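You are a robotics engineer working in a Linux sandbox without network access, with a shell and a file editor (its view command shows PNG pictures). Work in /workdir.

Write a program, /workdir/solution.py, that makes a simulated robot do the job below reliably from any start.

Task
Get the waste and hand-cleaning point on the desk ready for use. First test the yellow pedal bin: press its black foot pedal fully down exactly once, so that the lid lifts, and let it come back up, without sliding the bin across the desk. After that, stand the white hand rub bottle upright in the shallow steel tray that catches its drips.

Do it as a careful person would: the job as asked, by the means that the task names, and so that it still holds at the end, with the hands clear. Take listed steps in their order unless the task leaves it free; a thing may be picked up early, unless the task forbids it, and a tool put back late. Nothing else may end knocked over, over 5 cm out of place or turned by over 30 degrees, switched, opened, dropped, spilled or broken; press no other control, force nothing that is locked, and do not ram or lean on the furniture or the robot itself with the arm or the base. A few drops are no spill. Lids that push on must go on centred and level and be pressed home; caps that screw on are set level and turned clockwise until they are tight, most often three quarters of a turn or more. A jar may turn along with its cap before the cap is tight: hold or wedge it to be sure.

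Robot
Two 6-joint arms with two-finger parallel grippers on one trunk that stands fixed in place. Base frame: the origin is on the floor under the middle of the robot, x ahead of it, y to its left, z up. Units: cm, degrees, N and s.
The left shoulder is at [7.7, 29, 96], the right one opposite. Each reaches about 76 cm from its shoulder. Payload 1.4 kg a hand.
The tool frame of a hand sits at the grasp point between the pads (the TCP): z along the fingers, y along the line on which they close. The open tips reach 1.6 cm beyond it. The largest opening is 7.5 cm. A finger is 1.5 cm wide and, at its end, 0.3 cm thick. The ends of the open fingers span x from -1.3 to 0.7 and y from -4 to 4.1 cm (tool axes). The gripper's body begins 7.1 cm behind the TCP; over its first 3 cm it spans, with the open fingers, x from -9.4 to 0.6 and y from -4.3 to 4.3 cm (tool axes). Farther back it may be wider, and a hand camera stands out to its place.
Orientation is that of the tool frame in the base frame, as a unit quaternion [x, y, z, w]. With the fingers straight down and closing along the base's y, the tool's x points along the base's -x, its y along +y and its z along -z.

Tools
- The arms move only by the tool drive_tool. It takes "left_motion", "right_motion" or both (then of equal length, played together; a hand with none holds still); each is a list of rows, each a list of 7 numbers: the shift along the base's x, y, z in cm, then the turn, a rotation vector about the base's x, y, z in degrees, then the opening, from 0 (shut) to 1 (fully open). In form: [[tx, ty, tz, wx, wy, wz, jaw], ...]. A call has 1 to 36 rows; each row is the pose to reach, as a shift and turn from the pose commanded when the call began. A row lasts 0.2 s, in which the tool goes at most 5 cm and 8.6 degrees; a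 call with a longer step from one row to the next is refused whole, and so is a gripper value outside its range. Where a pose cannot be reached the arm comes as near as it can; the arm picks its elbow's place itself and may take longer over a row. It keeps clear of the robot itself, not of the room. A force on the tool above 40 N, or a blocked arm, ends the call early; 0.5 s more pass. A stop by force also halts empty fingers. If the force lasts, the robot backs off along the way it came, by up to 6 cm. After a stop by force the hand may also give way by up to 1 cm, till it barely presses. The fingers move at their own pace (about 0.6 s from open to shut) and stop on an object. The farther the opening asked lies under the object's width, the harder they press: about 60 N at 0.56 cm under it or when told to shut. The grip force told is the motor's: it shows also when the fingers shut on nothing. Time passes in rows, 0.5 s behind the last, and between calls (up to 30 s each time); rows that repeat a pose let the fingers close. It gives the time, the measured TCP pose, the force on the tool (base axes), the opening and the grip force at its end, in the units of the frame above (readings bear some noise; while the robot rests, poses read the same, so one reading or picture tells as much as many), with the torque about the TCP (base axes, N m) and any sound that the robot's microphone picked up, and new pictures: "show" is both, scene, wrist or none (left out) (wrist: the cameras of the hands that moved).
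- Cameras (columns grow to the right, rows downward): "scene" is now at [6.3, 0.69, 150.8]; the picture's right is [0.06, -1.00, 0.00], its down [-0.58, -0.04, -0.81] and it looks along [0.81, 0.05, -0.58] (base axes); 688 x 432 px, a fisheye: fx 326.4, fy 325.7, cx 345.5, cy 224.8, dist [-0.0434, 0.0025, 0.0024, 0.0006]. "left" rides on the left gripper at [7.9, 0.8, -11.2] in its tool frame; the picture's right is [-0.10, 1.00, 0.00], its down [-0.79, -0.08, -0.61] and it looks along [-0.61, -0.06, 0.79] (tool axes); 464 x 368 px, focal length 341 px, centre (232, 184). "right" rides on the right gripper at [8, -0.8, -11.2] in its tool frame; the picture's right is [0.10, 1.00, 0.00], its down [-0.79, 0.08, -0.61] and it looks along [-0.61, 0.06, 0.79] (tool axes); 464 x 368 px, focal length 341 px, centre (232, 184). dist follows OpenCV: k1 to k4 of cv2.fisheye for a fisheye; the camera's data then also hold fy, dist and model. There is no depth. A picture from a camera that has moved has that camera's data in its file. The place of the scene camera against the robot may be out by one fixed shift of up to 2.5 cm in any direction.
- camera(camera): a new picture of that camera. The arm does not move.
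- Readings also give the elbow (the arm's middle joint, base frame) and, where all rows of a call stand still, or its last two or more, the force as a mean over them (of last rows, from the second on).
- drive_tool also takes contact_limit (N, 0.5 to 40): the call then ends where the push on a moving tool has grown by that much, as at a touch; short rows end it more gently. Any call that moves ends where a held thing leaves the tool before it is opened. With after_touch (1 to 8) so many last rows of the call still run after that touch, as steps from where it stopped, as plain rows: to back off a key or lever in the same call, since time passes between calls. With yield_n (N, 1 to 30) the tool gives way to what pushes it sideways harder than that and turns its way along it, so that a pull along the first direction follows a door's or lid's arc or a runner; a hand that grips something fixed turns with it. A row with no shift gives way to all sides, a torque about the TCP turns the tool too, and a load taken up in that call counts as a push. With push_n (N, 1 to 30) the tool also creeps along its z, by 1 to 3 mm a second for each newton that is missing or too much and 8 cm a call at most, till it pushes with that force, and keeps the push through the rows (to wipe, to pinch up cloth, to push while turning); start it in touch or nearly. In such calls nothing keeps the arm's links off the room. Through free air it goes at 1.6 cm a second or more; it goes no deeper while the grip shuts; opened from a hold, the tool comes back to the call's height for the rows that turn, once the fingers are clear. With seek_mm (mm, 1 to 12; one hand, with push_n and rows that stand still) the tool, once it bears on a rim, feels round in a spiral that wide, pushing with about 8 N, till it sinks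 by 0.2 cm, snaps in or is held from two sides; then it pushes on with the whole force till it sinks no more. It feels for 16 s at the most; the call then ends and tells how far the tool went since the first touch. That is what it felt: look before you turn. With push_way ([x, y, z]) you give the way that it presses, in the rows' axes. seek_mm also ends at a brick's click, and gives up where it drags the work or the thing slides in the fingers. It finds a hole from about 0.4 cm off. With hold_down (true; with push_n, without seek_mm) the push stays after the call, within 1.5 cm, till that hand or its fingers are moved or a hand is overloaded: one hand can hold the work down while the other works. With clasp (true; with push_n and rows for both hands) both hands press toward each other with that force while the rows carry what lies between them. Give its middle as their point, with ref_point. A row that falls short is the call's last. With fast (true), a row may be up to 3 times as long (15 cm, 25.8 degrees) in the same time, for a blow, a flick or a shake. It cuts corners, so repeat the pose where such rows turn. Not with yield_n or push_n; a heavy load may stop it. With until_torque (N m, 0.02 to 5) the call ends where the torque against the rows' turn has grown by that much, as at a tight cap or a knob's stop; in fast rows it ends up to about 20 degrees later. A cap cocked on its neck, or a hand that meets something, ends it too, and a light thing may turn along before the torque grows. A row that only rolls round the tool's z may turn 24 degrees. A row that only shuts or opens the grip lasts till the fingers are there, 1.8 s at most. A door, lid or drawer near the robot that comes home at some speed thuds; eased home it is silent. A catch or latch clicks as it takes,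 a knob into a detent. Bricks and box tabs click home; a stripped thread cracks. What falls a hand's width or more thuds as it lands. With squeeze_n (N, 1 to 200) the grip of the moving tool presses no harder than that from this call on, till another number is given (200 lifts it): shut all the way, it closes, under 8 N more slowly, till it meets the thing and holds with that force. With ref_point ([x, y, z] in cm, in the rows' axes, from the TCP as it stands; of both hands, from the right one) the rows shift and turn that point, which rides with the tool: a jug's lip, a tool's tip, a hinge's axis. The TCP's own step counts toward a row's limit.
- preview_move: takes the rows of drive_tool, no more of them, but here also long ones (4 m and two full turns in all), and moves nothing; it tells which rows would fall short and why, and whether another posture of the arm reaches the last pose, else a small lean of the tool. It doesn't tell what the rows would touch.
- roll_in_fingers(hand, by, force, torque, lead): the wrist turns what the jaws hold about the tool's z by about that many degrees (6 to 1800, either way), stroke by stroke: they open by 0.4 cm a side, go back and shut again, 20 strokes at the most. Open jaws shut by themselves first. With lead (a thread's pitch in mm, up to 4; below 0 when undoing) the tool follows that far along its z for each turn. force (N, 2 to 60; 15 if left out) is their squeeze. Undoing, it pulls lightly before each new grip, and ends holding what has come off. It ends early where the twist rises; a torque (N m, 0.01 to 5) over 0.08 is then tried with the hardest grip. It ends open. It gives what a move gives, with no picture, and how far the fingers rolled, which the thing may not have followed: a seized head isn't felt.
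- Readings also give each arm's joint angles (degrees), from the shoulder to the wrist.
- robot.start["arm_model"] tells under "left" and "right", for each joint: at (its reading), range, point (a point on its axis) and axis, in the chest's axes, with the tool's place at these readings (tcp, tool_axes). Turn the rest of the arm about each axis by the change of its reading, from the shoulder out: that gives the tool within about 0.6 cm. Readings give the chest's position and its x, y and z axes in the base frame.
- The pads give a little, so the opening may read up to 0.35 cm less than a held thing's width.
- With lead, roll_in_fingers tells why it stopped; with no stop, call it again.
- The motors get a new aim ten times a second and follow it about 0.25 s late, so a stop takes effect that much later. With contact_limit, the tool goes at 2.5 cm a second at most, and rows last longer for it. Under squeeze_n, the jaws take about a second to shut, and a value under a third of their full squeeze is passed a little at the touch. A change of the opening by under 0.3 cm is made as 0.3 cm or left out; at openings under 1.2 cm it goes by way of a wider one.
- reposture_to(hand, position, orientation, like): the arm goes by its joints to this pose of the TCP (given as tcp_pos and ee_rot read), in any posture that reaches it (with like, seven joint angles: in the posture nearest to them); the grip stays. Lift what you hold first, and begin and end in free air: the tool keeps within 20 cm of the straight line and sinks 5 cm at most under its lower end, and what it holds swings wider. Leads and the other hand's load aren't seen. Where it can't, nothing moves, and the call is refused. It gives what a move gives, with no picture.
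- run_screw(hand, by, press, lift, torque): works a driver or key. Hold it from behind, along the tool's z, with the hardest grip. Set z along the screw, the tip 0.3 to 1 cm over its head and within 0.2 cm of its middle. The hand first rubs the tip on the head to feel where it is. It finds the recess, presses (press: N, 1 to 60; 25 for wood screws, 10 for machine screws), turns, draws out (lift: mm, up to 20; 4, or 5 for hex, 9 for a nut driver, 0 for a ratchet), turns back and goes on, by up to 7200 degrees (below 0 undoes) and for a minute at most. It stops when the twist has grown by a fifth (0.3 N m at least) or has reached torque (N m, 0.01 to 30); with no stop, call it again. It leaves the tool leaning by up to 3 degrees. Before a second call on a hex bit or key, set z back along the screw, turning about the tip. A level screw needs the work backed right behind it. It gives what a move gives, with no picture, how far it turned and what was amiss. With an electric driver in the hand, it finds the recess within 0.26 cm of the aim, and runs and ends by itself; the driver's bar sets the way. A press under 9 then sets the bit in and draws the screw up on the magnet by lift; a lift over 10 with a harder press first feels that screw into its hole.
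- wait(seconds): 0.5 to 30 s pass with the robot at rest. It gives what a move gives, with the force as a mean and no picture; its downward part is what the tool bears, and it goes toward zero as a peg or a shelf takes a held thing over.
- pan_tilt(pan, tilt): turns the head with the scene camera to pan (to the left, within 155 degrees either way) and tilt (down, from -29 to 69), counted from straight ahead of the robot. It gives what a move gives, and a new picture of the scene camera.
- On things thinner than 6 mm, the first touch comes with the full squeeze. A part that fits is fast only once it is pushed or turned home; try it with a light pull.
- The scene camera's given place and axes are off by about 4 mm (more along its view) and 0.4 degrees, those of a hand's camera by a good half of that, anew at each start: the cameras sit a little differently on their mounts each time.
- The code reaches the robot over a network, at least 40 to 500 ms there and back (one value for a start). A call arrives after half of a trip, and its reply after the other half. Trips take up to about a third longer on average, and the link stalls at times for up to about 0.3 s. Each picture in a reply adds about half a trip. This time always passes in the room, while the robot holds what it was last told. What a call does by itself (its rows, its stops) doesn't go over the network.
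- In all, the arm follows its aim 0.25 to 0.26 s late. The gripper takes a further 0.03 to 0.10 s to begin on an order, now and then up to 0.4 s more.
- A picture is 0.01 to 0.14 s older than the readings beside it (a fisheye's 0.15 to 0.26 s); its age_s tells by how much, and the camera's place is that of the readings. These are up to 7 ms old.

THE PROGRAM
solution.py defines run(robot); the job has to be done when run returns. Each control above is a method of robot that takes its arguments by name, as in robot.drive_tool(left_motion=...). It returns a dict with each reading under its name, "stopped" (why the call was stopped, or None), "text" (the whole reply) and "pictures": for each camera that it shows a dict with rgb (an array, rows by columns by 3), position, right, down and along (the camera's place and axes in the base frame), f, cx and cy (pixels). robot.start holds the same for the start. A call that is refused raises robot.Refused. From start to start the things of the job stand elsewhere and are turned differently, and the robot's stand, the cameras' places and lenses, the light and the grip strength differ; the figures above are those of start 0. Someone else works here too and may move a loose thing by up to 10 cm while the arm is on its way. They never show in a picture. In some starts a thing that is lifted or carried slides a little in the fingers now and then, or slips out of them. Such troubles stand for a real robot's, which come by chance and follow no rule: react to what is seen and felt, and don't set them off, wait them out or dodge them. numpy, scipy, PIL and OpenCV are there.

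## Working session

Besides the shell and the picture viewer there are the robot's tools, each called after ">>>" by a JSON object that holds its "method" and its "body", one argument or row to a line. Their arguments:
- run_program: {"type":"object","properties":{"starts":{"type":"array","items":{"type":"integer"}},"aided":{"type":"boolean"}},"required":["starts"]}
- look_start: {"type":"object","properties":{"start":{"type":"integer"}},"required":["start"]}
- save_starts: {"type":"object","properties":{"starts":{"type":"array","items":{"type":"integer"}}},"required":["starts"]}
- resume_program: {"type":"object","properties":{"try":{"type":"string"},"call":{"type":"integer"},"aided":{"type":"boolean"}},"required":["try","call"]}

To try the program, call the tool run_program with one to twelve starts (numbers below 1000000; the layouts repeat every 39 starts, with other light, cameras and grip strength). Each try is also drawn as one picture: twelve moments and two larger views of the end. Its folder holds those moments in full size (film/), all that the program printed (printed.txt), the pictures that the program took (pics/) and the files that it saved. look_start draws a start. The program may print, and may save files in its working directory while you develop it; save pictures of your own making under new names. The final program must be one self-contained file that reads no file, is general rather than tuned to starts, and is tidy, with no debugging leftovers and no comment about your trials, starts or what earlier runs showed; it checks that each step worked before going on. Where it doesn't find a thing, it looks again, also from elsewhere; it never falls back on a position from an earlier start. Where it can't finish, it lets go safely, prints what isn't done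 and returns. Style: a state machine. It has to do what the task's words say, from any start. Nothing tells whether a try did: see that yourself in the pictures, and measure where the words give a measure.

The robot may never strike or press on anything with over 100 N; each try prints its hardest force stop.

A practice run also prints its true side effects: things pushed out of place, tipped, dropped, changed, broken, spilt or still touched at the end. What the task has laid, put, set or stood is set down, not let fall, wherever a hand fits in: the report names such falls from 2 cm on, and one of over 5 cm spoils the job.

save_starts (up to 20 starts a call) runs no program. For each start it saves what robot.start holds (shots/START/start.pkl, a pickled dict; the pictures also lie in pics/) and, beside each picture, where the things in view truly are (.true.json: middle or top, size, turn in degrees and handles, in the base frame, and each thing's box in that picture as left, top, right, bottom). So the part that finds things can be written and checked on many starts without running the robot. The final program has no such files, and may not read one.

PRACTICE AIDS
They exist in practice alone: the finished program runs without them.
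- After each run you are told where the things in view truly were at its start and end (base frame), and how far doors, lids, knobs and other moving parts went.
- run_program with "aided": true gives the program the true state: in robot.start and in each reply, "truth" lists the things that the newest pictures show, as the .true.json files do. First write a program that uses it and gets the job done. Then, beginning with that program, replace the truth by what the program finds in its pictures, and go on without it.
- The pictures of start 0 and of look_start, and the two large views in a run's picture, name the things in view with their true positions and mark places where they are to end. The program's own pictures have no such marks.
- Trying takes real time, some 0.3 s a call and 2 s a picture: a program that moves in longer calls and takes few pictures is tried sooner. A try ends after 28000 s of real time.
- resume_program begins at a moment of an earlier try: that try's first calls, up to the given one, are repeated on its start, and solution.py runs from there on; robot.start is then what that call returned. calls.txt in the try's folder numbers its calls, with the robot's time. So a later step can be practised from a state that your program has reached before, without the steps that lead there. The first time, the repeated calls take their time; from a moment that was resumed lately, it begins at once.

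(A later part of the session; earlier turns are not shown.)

```bash
cd /workdir && cat dev/src/20_view.py dev/lib.py dev/vis.py dev/mont.py
```

```text
# ---------------------------------------------------------------- pictures

class View:
    """A picture together with the camera that took it."""

    def __init__(self, picture, shift=(0.0, 0.0, 0.0)):
        self.rgb = np.asarray(picture["rgb"], np.float32)
        self.eye = np.asarray(picture["position"], float) + shift
        self.axes = np.array([picture["right"], picture["down"], picture["along"]], float)
        self.focal = np.array([picture["f"], picture.get("fy", picture["f"])], float)
        self.centre = np.array([picture["cx"], picture["cy"]], float) - 0.5
        self.dist = picture["dist"] if picture.get("model") == "fisheye" else None
        self.size = np.array(self.rgb.shape[1::-1])
        self.hidden = np.zeros(self.rgb.shape[:2], np.uint8)

    def project(self, points):
        local = (np.asarray(points, float) - self.eye) @ self.axes.T
        if self.dist is None:
            scale = 1.0 / np.maximum(local[..., 2], 1e-3)
        else:
            radius = np.hypot(local[..., 0], local[..., 1]) + 1e-9
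            angle = np.arctan2(radius, local[..., 2])
            scale = angle * np.polyval([*self.dist[::-1], 1.0], angle ** 2) / radius
        return local[..., :2] * scale[..., None] * self.focal + self.centre

    def rays(self, pixels):
        flat = (np.asarray(pixels, float) - self.centre) / self.focal
        bent = np.linalg.norm(flat, axis=-1, keepdims=True) + 1e-9
        angle = np.arctan(bent)
        if self.dist is not None:
            for _ in range(8):
                angle = bent / np.polyval([*self.dist[::-1], 1.0], angle ** 2)
        return np.concatenate([flat / bent * np.sin(angle), np.cos(angle)], axis=-1) @ self.axes

    def shows(self, pixels, margin=3):
        """Which pixels lie in the picture and are not covered by anything known."""
        inside = np.all((pixels >= margin) & (pixels <= self.size - 1 - margin), axis=-1)
        index = np.clip(np.rint(pixels), 0, self.size - 1).astype(int)
        return inside & (self.hidden[index[..., 1], index[..., 0]] == 0)

    def before(self, solid, points):
        """Which points lie on lines of sight that pass through this convex solid, or just by it."""
        flatten = flattener(self.eye, solid.mean(axis=0))
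        sides = ConvexHull(flatten(solid)).equations
        return (flatten(points) @ sides[:, :2].T + sides[:, 2]).max(axis=1) < 0.006

    def cover(self, solids, margin):
        """Mark what lies behind these convex solids as not to be seen."""
        for solid in solids:
            pixels = np.clip(self.project(solid), -2000, 2000)
            hull = cv2.convexHull(np.rint(pixels).astype(np.int32))
            cv2.fillConvexPoly(self.hidden, hull, 1)
            cv2.polylines(self.hidden, [hull], True, 1, 2 * margin + 1)

    @cached_property
    def smooth(self):
        return cv2.GaussianBlur(self.rgb, (0, 0), 0.8)

    @cached_property
    def tone(self):
        """Logarithmic colour, in which an edge is as strong in shade as in light."""
        return np.log(self.smooth + 25.0)

    @cached_property
    def is_yellow(self):
        red, green, blue = np.moveaxis(self.smooth, -1, 0)
        return (green - blue > 0.45 * green + 12) & (green > 0.74 * red) & (green < 1.2 * red)

    @cached_property
    def yellow(self):
        """How yellow each pixel is: 0 for grey, about 1 for the bin."""
        red, green, blue = np.moveaxis(self.smooth, -1, 0)
        amount = np.minimum(red, green) - blue - 3 * np.maximum(red - 1.35 * green, 0)
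        return np.maximum(amount, 0) / (np.median(amount[self.is_yellow]) if self.is_yellow.any() else 255)

    @cached_property
    def dark(self):
        """How dark each pixel is beside the bin's yellow, from 0 to 1."""
        level = np.median(self.smooth[self.is_yellow, 0]) if self.is_yellow.any() else 160
        return np.clip((0.55 - self.smooth.max(axis=2) / level) / 0.25, 0, 1)


def grain(image, faint, blur):
    """Direction of the edges in an image as complex numbers of doubled angle, at most 1 long."""
    slope = np.atleast_3d(cv2.Sobel(image, cv2.CV_32F, 1, 0) + 1j * cv2.Sobel(image, cv2.CV_32F, 0, 1)) / 8
    field = (slope ** 2).mean(axis=2) / ((np.abs(slope) ** 2).mean(axis=2) + faint ** 2)
    return ndimage.gaussian_filter(field, blur).astype(np.complex64)


def slide(view, field, pixels, normals, reach, step):
    """The shift in the picture at which an outline runs best along the edges, and how well."""
    seen = view.shows(pixels, margin=-reach / 2) | view.shows(pixels + [reach / 2, 0]) | view.shows(pixels - [reach / 2, 0])
    if seen.sum() < 10:
        return np.zeros(2), 0.0
    stride = 1 + seen.sum() // 120
    pixels, normals = pixels[seen][::stride], normals[seen][::stride]
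    shifts = np.mgrid[-reach:reach + 1:step, -reach:reach + 1:step].reshape(2, -1).T
    x, y = np.moveaxis(np.clip(np.rint(pixels).astype(int) + shifts[:, None], 0, view.size - 1), -1, 0)
    free = (view.hidden[y, x] == 0) & (x > 0) & (y > 0) & (x < view.size[0] - 1) & (y < view.size[1] - 1)
    match = (field[y, x] * (normals[:, 0] - 1j * normals[:, 1]) ** 2).real
    score = np.sum(match * free, axis=1) / np.maximum(free.sum(axis=1), 0.8 * len(pixels))
    return shifts[score.argmax()], score.max()


def sample(image, pixels):
    """Values of an image at an array of sub-pixel places."""
    x, y = pixels[..., 0], pixels[..., 1]
    if image.ndim == 2:
        return ndimage.map_coordinates(image, [y, x], order=1, mode="nearest")
    return np.stack([sample(image[..., k], pixels) for k in range(image.shape[2])], axis=-1)


def flattener(eye, target):
    """The projection of an ideal camera at eye that looks at target."""
    ahead = unit(target - eye)
    right = unit(np.cross(ahead, UP))
    axes = np.array([right, np.cross(ahead, right), ahead])

    def flatten(points):
        local = (points - eye) @ axes.T
        return local[:, :2] / np.maximum(local[:, 2:], 0.5)
    return flatten


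def outline(eye, solids, spacing=0.012):
    """Points on the joint silhouette of convex solids seen from eye, and its direction there."""
    flatten = flattener(eye, np.concatenate(solids).mean(axis=0))
    hulls = [ConvexHull(flatten(solid)) for solid in solids]
    points, ways = [], []
    for solid, hull in zip(solids, hulls):
        loop = np.append(hull.vertices, hull.vertices[0])
        rays = unit(solid[loop] - eye)
        along = np.append(0.0, np.cumsum(np.linalg.norm(np.diff(rays, axis=0), axis=1)))
        at = np.arange(spacing / 2, along[-1], spacing)
        point = np.stack([np.interp(at, along, solid[loop, k]) for k in range(3)], axis=1)
        way = unit(np.diff(solid[loop], axis=0)[np.searchsorted(along, at) - 1])
        keep = np.ones(len(at), bool)
        for other in hulls:
            if other is not hull:
                sides = flatten(point) @ other.equations[:, :2].T + other.equations[:, 2]
                keep &= sides.max(axis=1) > 1e-4
        points.append(point[keep])
        ways.append(way[keep])
    return np.concatenate(points), np.concatenate(ways)


def in_picture(view, points, ways):
    """Pixels of outline points, and the outward normals there."""
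    pixels = view.project(points)
    along = unit(view.project(points + 0.05 * ways) - pixels)
    return pixels, np.stack([along[..., 1], -along[..., 0]], axis=-1)


def edge_strength(slope, sign):
    return sign * slope.mean(axis=-1) if sign else np.sqrt((slope ** 2).mean(axis=-1))


def find_edges(image, pixels, normals, reach, sign):
    """Offset along each normal to the best edge within reach, and that edge's strength."""
    steps = np.arange(-reach - 1.5, reach + 1.6, 0.5)
    along = np.stack([-normals[:, 1], normals[:, 0]], axis=1)
    line = pixels[:, None] + steps[None, :, None] * normals[:, None]
    profile = sum(sample(image, line + side * along[:, None]) for side in (-1.2, 0.0, 1.2)) / 3
    slope = np.atleast_3d(profile[:, 4:] - profile[:, :-4]) / 2
    strength = np.maximum(edge_strength(slope, sign), 0.0)
    steps = steps[2:-2]
    before, here, after = strength[:, :-2], strength[:, 1:-1], strength[:, 2:]
    merit = np.sqrt(here) * np.exp(-0.5 * (steps[1:-1] / reach) ** 2) * ((here >= before) & (here > after))
    rows, best = np.arange(len(pixels)), merit.argmax(axis=1)
    before, here, after = before[rows, best], here[rows, best], after[rows, best]
    fraction = np.clip(0.5 * (after - before) / np.maximum(2 * here - before - after, 1e-9), -0.5, 0.5)
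    return steps[1:-1][best] + 0.5 * fraction, here * (merit[rows, best] > 0)


class Part(NamedTuple):
    """Convex solids whose joint outline shows as an edge in a picture."""
    solids: list
    image: np.ndarray   # the form of the picture in which the edge shows best
    sign: int           # +1: the image rises outwards, -1: it falls, 0: either
    faint: float        # the weakest slope that counts as an edge
    behind: tuple = ()  # the parts that may hide this one


class Fit:
    """Lays the outlines of a model on the edges of a picture.

    place(values, k) gives rotation and origin of part k. guess and spread are what is known
    of the values beforehand. shares tells for each part how much of its outline fits.
    """

    def __init__(self, view, parts, place, guess, spread):
        self.view, self.parts, self.place = view, parts, place
        self.guess, self.spread = np.array(guess, float), np.array(spread, float)
        self.values = self.guess.copy()
        self.shares = np.zeros(len(parts))

    def placed(self, values, k, points):
        rotation, origin = self.place(values, k)
        return points @ rotation.T + origin

    def trace(self, k):
        """Part k's outline, where other parts leave it free: own points, pixels and normals."""
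        view, (rotation, origin) = self.view, self.place(self.values, k)
        points, ways = outline(view.eye, [self.placed(self.values, k, s) for s in self.parts[k].solids])
        pixels, normals = in_picture(view, points, ways)
        free = (points - view.eye) @ view.axes[2] > 1.0
        for j in self.parts[k].behind:
            for solid in self.parts[j].solids:
                free &= ~view.before(self.placed(self.values, j, solid), points)
        return (points[free] - origin) @ rotation, pixels[free], normals[free]

    def search(self, merit, rounds=7, draws=300):
        """Draw values ever closer round those that merit(array of values) likes best."""
        random = np.random.default_rng(0)
        root = np.diag(1.3 * self.spread)
        for _ in range(rounds):
            values = self.values + random.standard_normal((draws, len(self.values))) @ root.T
            score = merit(values) - 0.002 * np.sum(((values - self.guess) / self.spread) ** 2, axis=1)
            best = values[np.argsort(-score)[:draws // 10]]
            self.values = best.mean(axis=0)
            root = np.linalg.cholesky(1.3 * np.cov(best.T) + 0.1 * root @ root.T)
        return self

    def refine(self, reaches):
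        """Pull the outlines onto the nearest edges, looking ever less far for them."""
        for reach in reaches:
            found = []
            for k, part in enumerate(self.parts):
                points, pixels, normals = self.trace(k)
                seen = self.view.shows(pixels)
                offset, strength = find_edges(part.image, pixels[seen], normals[seen], reach, part.sign)
                found.append((points[seen], pixels[seen] + offset[:, None] * normals[seen],
                              normals[seen], strength > part.faint))
            soft = max(0.5, reach / 4)
            for _ in range(4):
                miss = np.concatenate(self.misses(self.values, found))
                slopes = np.stack([(np.concatenate(self.misses(self.values + step, found)) - miss) / 1e-3
                                   for step in 1e-3 * np.diag(self.spread)], axis=1)
                weight = 0.25 / (soft ** 2 + miss ** 2)
                self.values = self.values - self.spread * np.linalg.solve(
                    (slopes.T * weight) @ slopes + np.eye(len(self.values)),
                    slopes.T @ (weight * miss) + (self.values - self.guess) / self.spread)
        self.found = found
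        self.shares = np.array([np.sum(np.abs(miss) < 1.2) / max(len(item[0]), 15)
                                for miss, item in zip(self.misses(self.values, found), found)])
        return self

    def misses(self, values, found):
        return [np.sum((self.view.project(self.placed(values, k, points)) - edges) * normals, axis=1)[good]
                for k, (points, edges, normals, good) in enumerate(found)]


import json,pickle,numpy as np,cv2
from scipy.spatial.transform import Rotation as Rot
def load(s): return pickle.load(open(f'/workdir/shots/{s}/start.pkl','rb'))
def truth(s):
    out={}
    for c in ('scene','left','right'):
        for t in json.load(open(f'/workdir/shots/{s}/pics/000_{c}.true.json'))['things']:
            if 'pedal' in t['name']: out.setdefault('pedal',t)
            elif 'bottle' in t['name']: out.setdefault('bottle',t)
            elif 'tray' in t['name'] and 'centre' in t: out.setdefault('tray',t)
            else: out.setdefault(t['name'],t)
    return out
def project(p,P):
    P=np.asarray(P,float)-p['position']
    x,y,z=P@np.asarray(p['right']),P@np.asarray(p['down']),P@np.asarray(p['along'])
    if p.get('model')=='fisheye':
        r=np.hypot(x,y)+1e-9; th=np.arctan2(r,z); k=p['dist']
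        d=th*(1+k[0]*th**2+k[1]*th**4+k[2]*th**6+k[3]*th**8)/r
        return np.stack([p['f']*x*d+p['cx'],p['fy']*y*d+p['cy']],-1)
    return np.stack([p['f']*x/z+p['cx'],p['f']*y/z+p['cy']],-1)
def topdown(p,z=75,xr=(-10,130),yr=(-100,100),res=0.25):
    xs=np.arange(xr[1],xr[0],-res); ys=np.arange(yr[1],yr[0],-res)
    X,Y=np.meshgrid(xs,ys,indexing='ij')
    uv=project(p,np.stack([X,Y,np.full_like(X,z)],-1)).astype(np.float32)
    im=cv2.remap(p['rgb'],uv[...,0],uv[...,1],cv2.INTER_CUBIC)
    return im,lambda x,y:(int(round((yr[1]-y)/res)),int(round((xr[1]-x)/res)))
from S import *
import pickle; from mont import mont
from scipy.optimize import least_squares
np.set_printoptions(precision=2,suppress=True,linewidth=200)
def draw(f,z=1,crop=None,gam=.7):
    v=f.view
    im=cv2.resize(v.rgb.astype(np.uint8)[...,::-1],None,fx=z,fy=z,interpolation=cv2.INTER_CUBIC); im=(255*(im/255.)**gam).astype(np.uint8); A=[]
    for k in range(len(f.parts)):
        _,uv,_=f.trace(k); A.append(uv)
        for u in uv[v.shows(uv)]: cv2.circle(im,(int(round((u[0]+.5)*z-.5)),int(round((u[1]+.5)*z-.5))),1,[(0,0,255),(255,0,0),(0,200,0)][k%3],-1)
    if crop:
        c=(np.concatenate(A).mean(0)*z).astype(int); im=cv2.getRectSubPix(im,(crop[0],crop[1]),(float(c[0]),float(c[1])))
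    return im
def hull_dist(f,vals,k,solids,edges):
    v=f.view; S=[f.placed(vals,k,s) for s in solids]; fl=flattener(v.eye,np.concatenate(S).mean(0))
    E=fl(edges); d=[]
    for s in S:
        e=ConvexHull(fl(s)).equations; d.append((E@e[:,:2].T+e[:,2]).max(1))
    return np.min(d,0)*v.focal[0]
def solve_shape(fits,solids_of,s0,sig):
    """joint LS over shape and poses, with the edges that the fits found"""
    Es=[[f.view.eye+100*f.view.rays(it[1][it[3]]) for it in f.found] for f in fits]
    ns=len(s0); nv=[len(f.values) for f in fits]; off=np.cumsum([ns]+nv)
    def res(f,i,S,val): return np.concatenate([hull_dist(f,val,k,S[k],Es[i][k]) for k in range(len(S))])
    s=np.array(s0,float)
    for it in range(6):
        S=solids_of(s); SD=[solids_of(s+.02*d) for d in np.diag(sig)]
        H=np.eye(off[-1]); g=np.zeros(off[-1]); g[:ns]=(s-s0)/sig
        for i,f in enumerate(fits):
            r=res(f,i,S,f.values); idx=np.r_[:ns,off[i]:off[i+1]]
            J=np.array([res(f,i,Sd,f.values)-r for Sd in SD]+[res(f,i,S,f.values+.02*d)-r for d in np.diag(f.spread)]).T/.02
            w=.5/(1+r**2); H[np.ix_(idx,idx)]+=(J.T*w)@J; g[idx]+=J.T@(w*r); g[off[i]:off[i+1]]+=(f.values-f.guess)/f.spread
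        d=-np.linalg.solve(H,g); s+=d[:ns]*sig
        for i,f in enumerate(fits): f.values=f.values+d[off[i]:off[i+1]]*f.spread
    return s
import sys, cv2, numpy as np
def mont(ims, cols, out, labels=None, scale=1.0):
    ims=[cv2.resize(i,None,fx=scale,fy=scale,interpolation=cv2.INTER_AREA if scale<1 else cv2.INTER_CUBIC) if scale!=1 else i.copy() for i in ims]
    h=max(i.shape[0] for i in ims); w=max(i.shape[1] for i in ims)
    rows=(len(ims)+cols-1)//cols
    M=np.zeros((rows*h,cols*w,3),np.uint8)
    for k,i in enumerate(ims):
        if labels: cv2.putText(i,str(labels[k]),(4,16),cv2.FONT_HERSHEY_SIMPLEX,0.5,(0,0,255),2)
        M[k//cols*h:k//cols*h+i.shape[0],k%cols*w:k%cols*w+i.shape[1]]=i
    cv2.imwrite(out,M)
if __name__=='__main__':
    out=sys.argv[1]; cols=int(sys.argv[2]); sc=float(sys.argv[3]); fs=sys.argv[4:]
    mont([cv2.imread(f) for f in fs],cols,out,[f.replace('pics/','').replace('runs/','').replace('.png','') for f in fs],sc)
```

```bash
cd /workdir && cat dev/t3.py dev/t4.py dev/t5.py dev/t7.py
```

```text
from vis import *
data=[]
for run in('007_start0','007_start17','009_start0','009_start17'):
    L=pickle.load(open(f'../runs/{run}/log.pkl','rb'))
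    P=[t for t in L[0][1]['truth'] if 'pedal' in t['name']][0]
    a=bearing(np.array(P['pivot'])-P['centre']); c=np.array(P['centre'])+15*heading(a); c[2]=75
    for t,r in L:
        if t in('far','mid','hover') and 'right' in r['pictures']: data.append((run+t,r,c,a))
def solids(s):
    rw,hr,w,front,depth,cor,th,rt,bev=s
    ped=slab(depth,w,cor,(bev,4.4-th),(bev*.3,4.4-th+bev*.3),(0,4.4-th+bev),(0,4.4-bev),(bev*.3,4.4-bev*.3),(bev,4.4))+[-front+depth/2,0,0]
    return [[ped],[lathe((rw,hr),(rt,33))],[lathe((12.5,0),(12.5,hr))]]
def parts(v,s):
    S=solids(s)
    return [Part(S[0],v.tone,1,0.02),Part(S[1],v.yellow,-1,0.01,(0,)),Part(S[2],v.tone,1,0.03,(0,1))]
def fit(d,s):
    n,r,c,a=d; v=View(r['pictures']['right']); tcp=np.array(r['right_tcp_pos'])
    cv2.fillConvexPoly(v.hidden,np.array([[232,122],[110,262],[0,320],[0,368],[464,368],[464,320],[345,262]]),1)
    Z=turned('Z',a)
    def place(x,k):
        R=cv2.Rodrigues(np.radians(x[3:]))[0]
        return R@Z,tcp+R@(c-tcp)+x[:3]
    pix=np.mgrid[3:464:7,3:368:7].reshape(2,-1).T; pix=pix[v.shows(pix)]; rays=v.rays(pix)
    Y=np.clip(4*(sample(v.yellow,pix)-.45),-1,1); D=2*sample(v.dark,pix)-1
    def merit(vals):
        out=[]
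        for x in vals:
            R,o=place(x,0); e=(v.eye-o)@R; d=rays@R
            a=d[:,0]**2+d[:,1]**2; b=d[:,:2]@e[:2]; disc=b*b-a*(e[:2]@e[:2]-12.3**2)
            z=np.where((disc>0)&(b<0),e[2]+d[:,2]*(-b-np.sqrt(np.abs(disc)))/a,-1)
            t=(np.array([[-17.4,-4.7,3.4],[-12.6,4.7,4.4]])[:,None]-e)/d
            ped=t.min(0).max(1)<t.max(0).min(1)
            dark=ped|((z>0)&(z<2.6)); out.append(D[dark].sum()+Y[~dark&(z>0)&(z<34)].sum())
        return np.array(out)/500
    return Fit(v,parts(v,s),place,np.zeros(6),[1,1,1,4,4,4.]).search(merit).refine((8,4,2))
if __name__=='__main__':
    import time
    s=np.array([12.2,2.6,9.6,17.5,5.0,1.2,1.0,12.2,.3]); t=time.time()
    fits=[fit(d,s) for d in data]; print(time.time()-t)
    for it in range(3):
        good=[f for f in fits if f.shares[0]>.5 and f.shares[1]>.4]
        s=solve_shape(good,solids,s,np.array([.3,.5,.5,.5,.5,.5,.3,.3,.1])); print(len(good),s)
        for f in fits: f.parts=parts(f.view,s); f.refine((6,3,2))
    for d,f in zip(data,fits): print(d[0],f.values,f.shares)
    mont([draw(f) for f in fits[1:9]],4,'../view/z.png')
from vis import *
data=[]
for run in('007_start0','007_start17'):
    L=pickle.load(open(f'../runs/{run}/log.pkl','rb'))
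    B=[t for t in L[0][1]['truth'] if 'bottle' in t['name']][0]
    for t,r in L:
        if t[0]=='b' and 'left' in r['pictures']: data.append((run+t,r,np.array(B['centre'])-[0,0,9.5]))
def solids(s):
    bv,h1,r2,h2,r3,h3,rn,hn,rc,hc,cb=s
    return [[lathe((3.4-bv,0),(3.4-.3*bv,.3*bv),(3.4,bv),(3.4,h1),(r2,h2),(r3,h3),(rn,hn)),lathe((rn,hn-.1),(rn,hc)),lathe((rc,hc),(rc,19-cb),(rc-cb,19))]]
def fit(d,s):
    n,r,c=d; v=View(r['pictures']['left']); cap=c+[0,0,18]
    for poly in([[140,135],[158,160],[155,368],[0,368],[0,275]],[[318,120],[305,160],[320,368],[464,368],[464,245]],[[230,288],[464,270],[464,368],[230,368]]): cv2.fillConvexPoly(v.hidden,np.array(poly),1)
    def place(x,k):
        R=cv2.Rodrigues(np.radians([x[3],x[4],0.]))[0]
        return R,cap+x[:3]-18*R[:,2]
    f=Fit(v,[Part(solids(s)[0],v.tone,0,0.006)],place,np.zeros(5),[1,1,1,4,4.])
    field=grain(v.tone,.01,2.); best=(0,); ray=unit(cap-v.eye); flat=unit(ray*[1,1,0]); depth=(cap-v.eye)@v.axes[2]
    for dz,roll in product((-1.4,-.7,0,.7,1.4),(-5,-2.5,0,2.5,5)):
        f.values=np.r_[dz*ray,roll*flat[:2]]; _,pix,nor=f.trace(0)
        sh,sc=slide(v,field,pix,nor,45,3)
        if sc>best[0]: best=(sc,f.values+np.r_[sh@v.axes[:2]*(depth+dz)/v.focal[0],0,0])
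    f.values=best[1]; print(n,round(best[0],2),end='; ')
    return f.refine((8,5,3,2))
s=np.array([.6,12.6,3.3,13.3,3.0,13.9,1.45,16.4,1.72,16.9,.15])
fits=[fit(d,s) for d in data]; print()
for it in range(4):
    s=solve_shape(fits,solids,s,np.array([.2,.5,.1,.5,.1,.5,.1,.3,.05,.3,.05])); print(s)
    for f in fits: f.parts=[f.parts[0]._replace(solids=solids(s)[0])]; f.refine((5,3,2))
for d,f in zip(data,fits): print(d[0],f.values,f.shares)
mont([draw(f)[:260,70:400] for f in fits],4,'../view/z.png',scale=1.2)
from vis import *
import lib
def solids(s):
    rl,h0,h1,r2,h2,r3,h3,h4=s
    ped=slab(4.95,9.4,1.1,(.45,3.25),(0,3.7),(0,3.95),(.45,4.4))+[-15.28,0,0]
    return [[ped],[lathe((12.3,2.5),(12.3,34)),lathe((rl,h0),(rl,h1),(r2,h2),(r3,h3),(4,h4))],[lathe((12.5,0),(12.5,2.5))]]
def parts(v,s):
    S=solids(s)
    return [Part(S[0],v.tone,1,0.03),Part(S[1],v.yellow,-1,0.04,(0,)),Part(S[2],v.tone,1,0.05,(0,1))]
s=np.array([12.6,35,35.6,11.5,36.6,8,37.7,38.3]); fits=[]; ids=[]
for st in range(39):
    d=lib.load(st); P=lib.truth(st)['pedal']; v=View(d['pictures']['scene'])
    a=bearing(np.array(P['pivot'])-P['centre']); c=np.array(P['centre'])+15*heading(a); c[2]=75
    def place(x,k,a=a,c=c): return turned('Z',a+x[3]),c-x[:3]
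    f=Fit(v,parts(v,s),place,np.zeros(4),[2,2,2,1.]).refine((14,10,7,4,2))
    if f.shares[1]>.6 and f.shares[0]>.6 and len(f.found[1][0])>80: fits.append(f); ids.append(st)
for it in range(3):
    s=solve_shape(fits,solids,s,np.array([.2,.3,.3,.3,.3,.3,.3,.3])); print(s)
    for f in fits: f.parts=parts(f.view,s); f.refine((3,2))
for st,f in zip(ids,fits): print(st,f.values[:3].round(1),end=' ')
print(np.mean([f.shares for f in fits],0))
pickle.dump({st:f.values[:3] for st,f in zip(ids,fits)},open('shifts.pkl','wb'))
ims=[draw(f,2,(330,400)) for f in fits[:5]]
import lib
for st in (2,3,10,19,32):
    if st in ids:
        p=dict(lib.load(st)['pictures']['scene']); p['position']=p['position']+fits[ids.index(st)].values[:3]
        im,g=lib.topdown(p,z=89.3,xr=(-25,30),yr=(-50,50),res=.25); im=im[...,::-1].copy()
        for x in(-10,0,10,20): cv2.line(im,g(x,50),g(x,-50),(0,200,0),1)
        for y in(-40,0,40): cv2.line(im,g(-25,y),g(30,y),(0,200,0),1)
        ims.append(im[:,:])
mont(ims,5,'../view/z.png',scale=.9)
from vis import *
import lib
sh=pickle.load(open('shifts.pkl','rb')); ims=[];lab=[]
L=pickle.load(open('../runs/004_start0/log.pkl','rb'))
items=[(0,L[0][1],[69.9,28.9,76])]+[(17,pickle.load(open('../runs/007_start17/log.pkl','rb'))[0][1],[60.4,17.3,76])]
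for s in (2,3,5,9,16,21,23,26,34,37):
    T=lib.truth(s); t=T['tray']['centre'] if 'tray' in T else T['instrument tray']['top']
    items.append((s,lib.load(s),t))
for s,r,t in items:
    v=View(r['pictures']['scene'],sh.get(s,np.array([-1.2,.5,.2]))); c=v.project(np.array(t))
    ims.append(cv2.resize(cv2.getRectSubPix(v.rgb[...,::-1].astype(np.uint8),(100,90),tuple(map(float,c))),None,fx=3,fy=3,interpolation=cv2.INTER_CUBIC)); lab.append(s)
mont(ims,6,'../view/z.png',lab)
```

```bash
cd /workdir && cat dev/xbase.py dev/x4.py dev/mk.sh; ls runs
```

```text
import pickle
import numpy as np, cv2
from scipy.spatial.transform import Rotation as Rot
np.set_printoptions(precision=2,suppress=True,linewidth=200)
R0=np.array([[0,0,1.],[0,1,0],[-1,0,0]])
def orient(yaw,pitch,roll=0.):
    return Rot.from_euler('ZYX',[yaw,pitch,roll],degrees=True).as_matrix()@R0
def base(h): return np.array([6.,30. if h=='left' else -30.,96.])
def ik(h,p,R):
    W=p-16.63*R[:,2]-4.4*R[:,0]-base(h)
    az=np.arctan2(W[1],W[0])
    M=Rot.from_euler('z',-az).as_matrix()@R@R0.T
    pit,yaw,roll=Rot.from_matrix(M).as_euler('YZX')
    r=np.hypot(W[0],W[1])-2-7.4*np.cos(pit); z=W[2]+7.4*np.sin(pit)
    a,b=26.4,np.hypot(24.5,6); d=np.hypot(r,z)
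    c=(d*d-a*a-b*b)/(2*a*b)
    if abs(c)>1: return None
    bend=np.arccos(c)
    sh=np.arctan2(r,z)-np.arctan2(b*np.sin(bend),a+b*np.cos(bend))
    el=bend+np.arctan2(6,24.5)
    return np.degrees([az,sh,el,pit-sh-el+np.pi/2,yaw,roll])
def fk(h,q):
    az,sh,el,wp,yaw,roll=q
    E=lambda s,a:Rot.from_euler(s,a,degrees=True).as_matrix()
    p=base(h)+E('Z',az)@[2,0,0]+E('ZY',[az,sh])@[0,0,26.4]+E('ZY',[az,sh+el-90])@[24.5,0,6]
    A=E('ZY',[az,sh+el-90+wp]); R=A@E('ZX',[yaw,roll])@R0
    return p+A@[7.4,0,0]+16.63*R[:,2]+4.4*R[:,0],R
class X:
    def __init__(s,robot):
        s.r=robot; s.last=robot.start; s.log=[]; s.jaw={'left':1.,'right':1.}
        s.cmd={h:s.pose(h) for h in('left','right')}
    def pose(s,h): return np.array(s.last[h+'_tcp_pos']),Rot.from_quat(s.last[h+'_ee_rot']).as_matrix()
    def rows(s,h,path,jaw):
        p0,r0=s.cmd[h]
        return [[*map(float,p-p0),*map(float,Rot.from_matrix(R@r0.T).as_rotvec(degrees=True)),jaw] for p,R in path]
    def play(s,h,path,jaw=None,tag='',**k):
        if jaw is not None: s.jaw[h]=jaw
        for i in range(0,len(path),36):
            part=path[i:i+36]
            s.last=s.r.drive_tool(**{h+'_motion':s.rows(h,part,s.jaw[h])},**k)
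            s.cmd[h]=part[-1]
            s.report(h,tag)
            short=[v for k,v in s.last.items() if 'out of reach' in k]
            if s.last['stopped'] or short:
                print('STOP',s.last['stopped'],short); s.cmd[h]=s.pose(h); break
        return s.last
    def report(s,h,tag):
        p,R=s.pose(h); l=s.last
        print(tag,h,'t',l['t'],'pos',p,'err',p-s.cmd[h][0],Rot.from_matrix(R@s.cmd[h][1].T).as_rotvec(degrees=True),'F',np.array(l[h+'_ft_force']),'w',l[h+'_gripper_width'],l[h+'_finger_force'],l.get('sound',''))
    def joint(s,h,q1,jaw=None,**k):
        q0=ik(h,*s.cmd[h]); q1=np.array(q1,float)
        for n in range(2,200):
            path=[fk(h,q0+(q1-q0)*u) for u in np.linspace(0,1,n)]
            if all(np.linalg.norm(a[0]-b[0])<3.5 and Rot.from_matrix(a[1]@b[1].T).magnitude()<np.radians(7.5) for a,b in zip(path,path[1:])): break
        return s.play(h,path[1:]+path[-1:],jaw,**k)
    def line(s,h,p1,R1=None,jaw=None,step=2.,**k):
        p0,r0=s.cmd[h]; R1=r0 if R1 is None else R1; p1=np.array(p1,float)
        w=Rot.from_matrix(R1@r0.T).as_rotvec()
        n=int(max(np.linalg.norm(p1-p0)/step,np.degrees(np.linalg.norm(w))/6))+1
        return s.play(h,[(p0+(p1-p0)*u,Rot.from_rotvec(w*u).as_matrix()@r0) for u in np.linspace(0,1,n+1)[1:]],jaw,**k)
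    def snap(s,cam,tag):
        r=s.r.camera(camera=cam); s.keep(r,tag); return r
    def keep(s,r,tag):
        s.log.append((tag,{**{k:v for k,v in s.last.items() if k!='pictures'},**r}))
    def save(s): pickle.dump(s.log,open('log.pkl','wb'))
    def thing(s,name,r=None):
        for t in (r or s.r.start)['truth']:
            if name in t['name'] and 'centre' in t: return t
def parkq(az):
    q=ik('left',base('left')+[26,0,6],orient(0,45)); q[0]=az; return q
def jac(h,q):
    p,R=fk(h,q); J=np.zeros((6,6))
    for i in range(6):
        d=np.zeros(6); d[i]=0.01; p1,R1=fk(h,q+d)
        J[:3,i]=(p1-p)/100/np.radians(.01); J[3:,i]=Rot.from_matrix(R1@R.T).as_rotvec()/np.radians(.01)
    return J
K=np.array([80,80,80,10,10,10.])
def loaded(h,p,R,F,at=np.zeros(3)):
    q=ik(h,p,R); F=np.array(F,float)
    return fk(h,q+np.degrees(jac(h,q).T@np.r_[F,np.cross(at/100,F)]/K))
def run(robot):
    x=X(robot)
    x.joint('left',parkq(65),tag='park')
    x.joint('right',parkq(-55),jaw=0.,tag='park')
    r=robot.pan_tilt(pan=0,tilt=45); x.keep(r,'survey')
    P=x.thing('pedal',r)
    h='right'; top=np.array(P['handles'][0]); ax=np.array(P['pivot'])-top; ax[2]=0; ax/=np.linalg.norm(ax); top=top-0.8*ax
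    d=top-base(h); az=np.degrees(np.arctan2(d[1],d[0]))
    for pit in range(52,20,-1):
        R=orient(az,pit,0 if pit>45 else -40); tip=top-1.6*R[:,2]
        qs=[ik(h,tip+[0,0,z],R) for z in(-2.6,3)]
        if all(q is not None and q[2]>36 for q in qs): break
    print('pitch',pit,qs)
    fw=np.array([np.cos(np.radians(az)),np.sin(np.radians(az)),0])
    x.joint(h,parkq(az))
    x.joint(h,ik(h,tip+[0,0,8]-12*fw,R),tag='far'); x.snap(h,'far')
    x.line(h,tip+[0,0,3],tag='hover'); x.snap(h,'hover')
    D=[]
    x.line(h,tip+[0,0,-0.3],step=.4,tag='touch'); x.snap(h,'touch')
    for F in range(5,34,3):
        ref=np.array([tip[0],tip[1],x.pose(h)[0][2]])
        if ik(h,ref,R) is None: break
        r=x.line(h,*loaded(h,ref,R,[0,0,-F],1.6*R[:,2]),step=.7,tag='F%d'%F,show='wrist')
        x.keep(r,'F%d'%F); now=x.thing('pedal',r)['now']
        D.append((F,x.cmd[h],{k:v for k,v in r.items() if k!='pictures'},now))
        print(F,now,(x.pose(h)[0]-tip).round(1),Rot.from_matrix(x.pose(h)[1]@R.T).as_rotvec(degrees=True).round(1),r[h+'_ft_force'])
        if r['stopped']: break
    x.snap('scene','down')
    x.line(h,tip+[0,0,4],R,step=0.5,tag='up'); x.snap('scene','up')
    x.line(h,tip+[0,0,8]-12*fw)
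    x.save(); pickle.dump(D,open('D.pkl','wb'))
#!/bin/bash
cd /workdir; cat dev/xbase.py dev/$1 | sed "s/^        print(tag,h,'t'/        print(file=open('moves.txt','a'),*(tag,h,'t'/; s/l.get('sound',''))/l.get('sound','')))/" > solution.py
004_start0
005_start0
005_start17
006_start17
007_start0
007_start17
008_start0
008_start17
009_start0
009_start17
```

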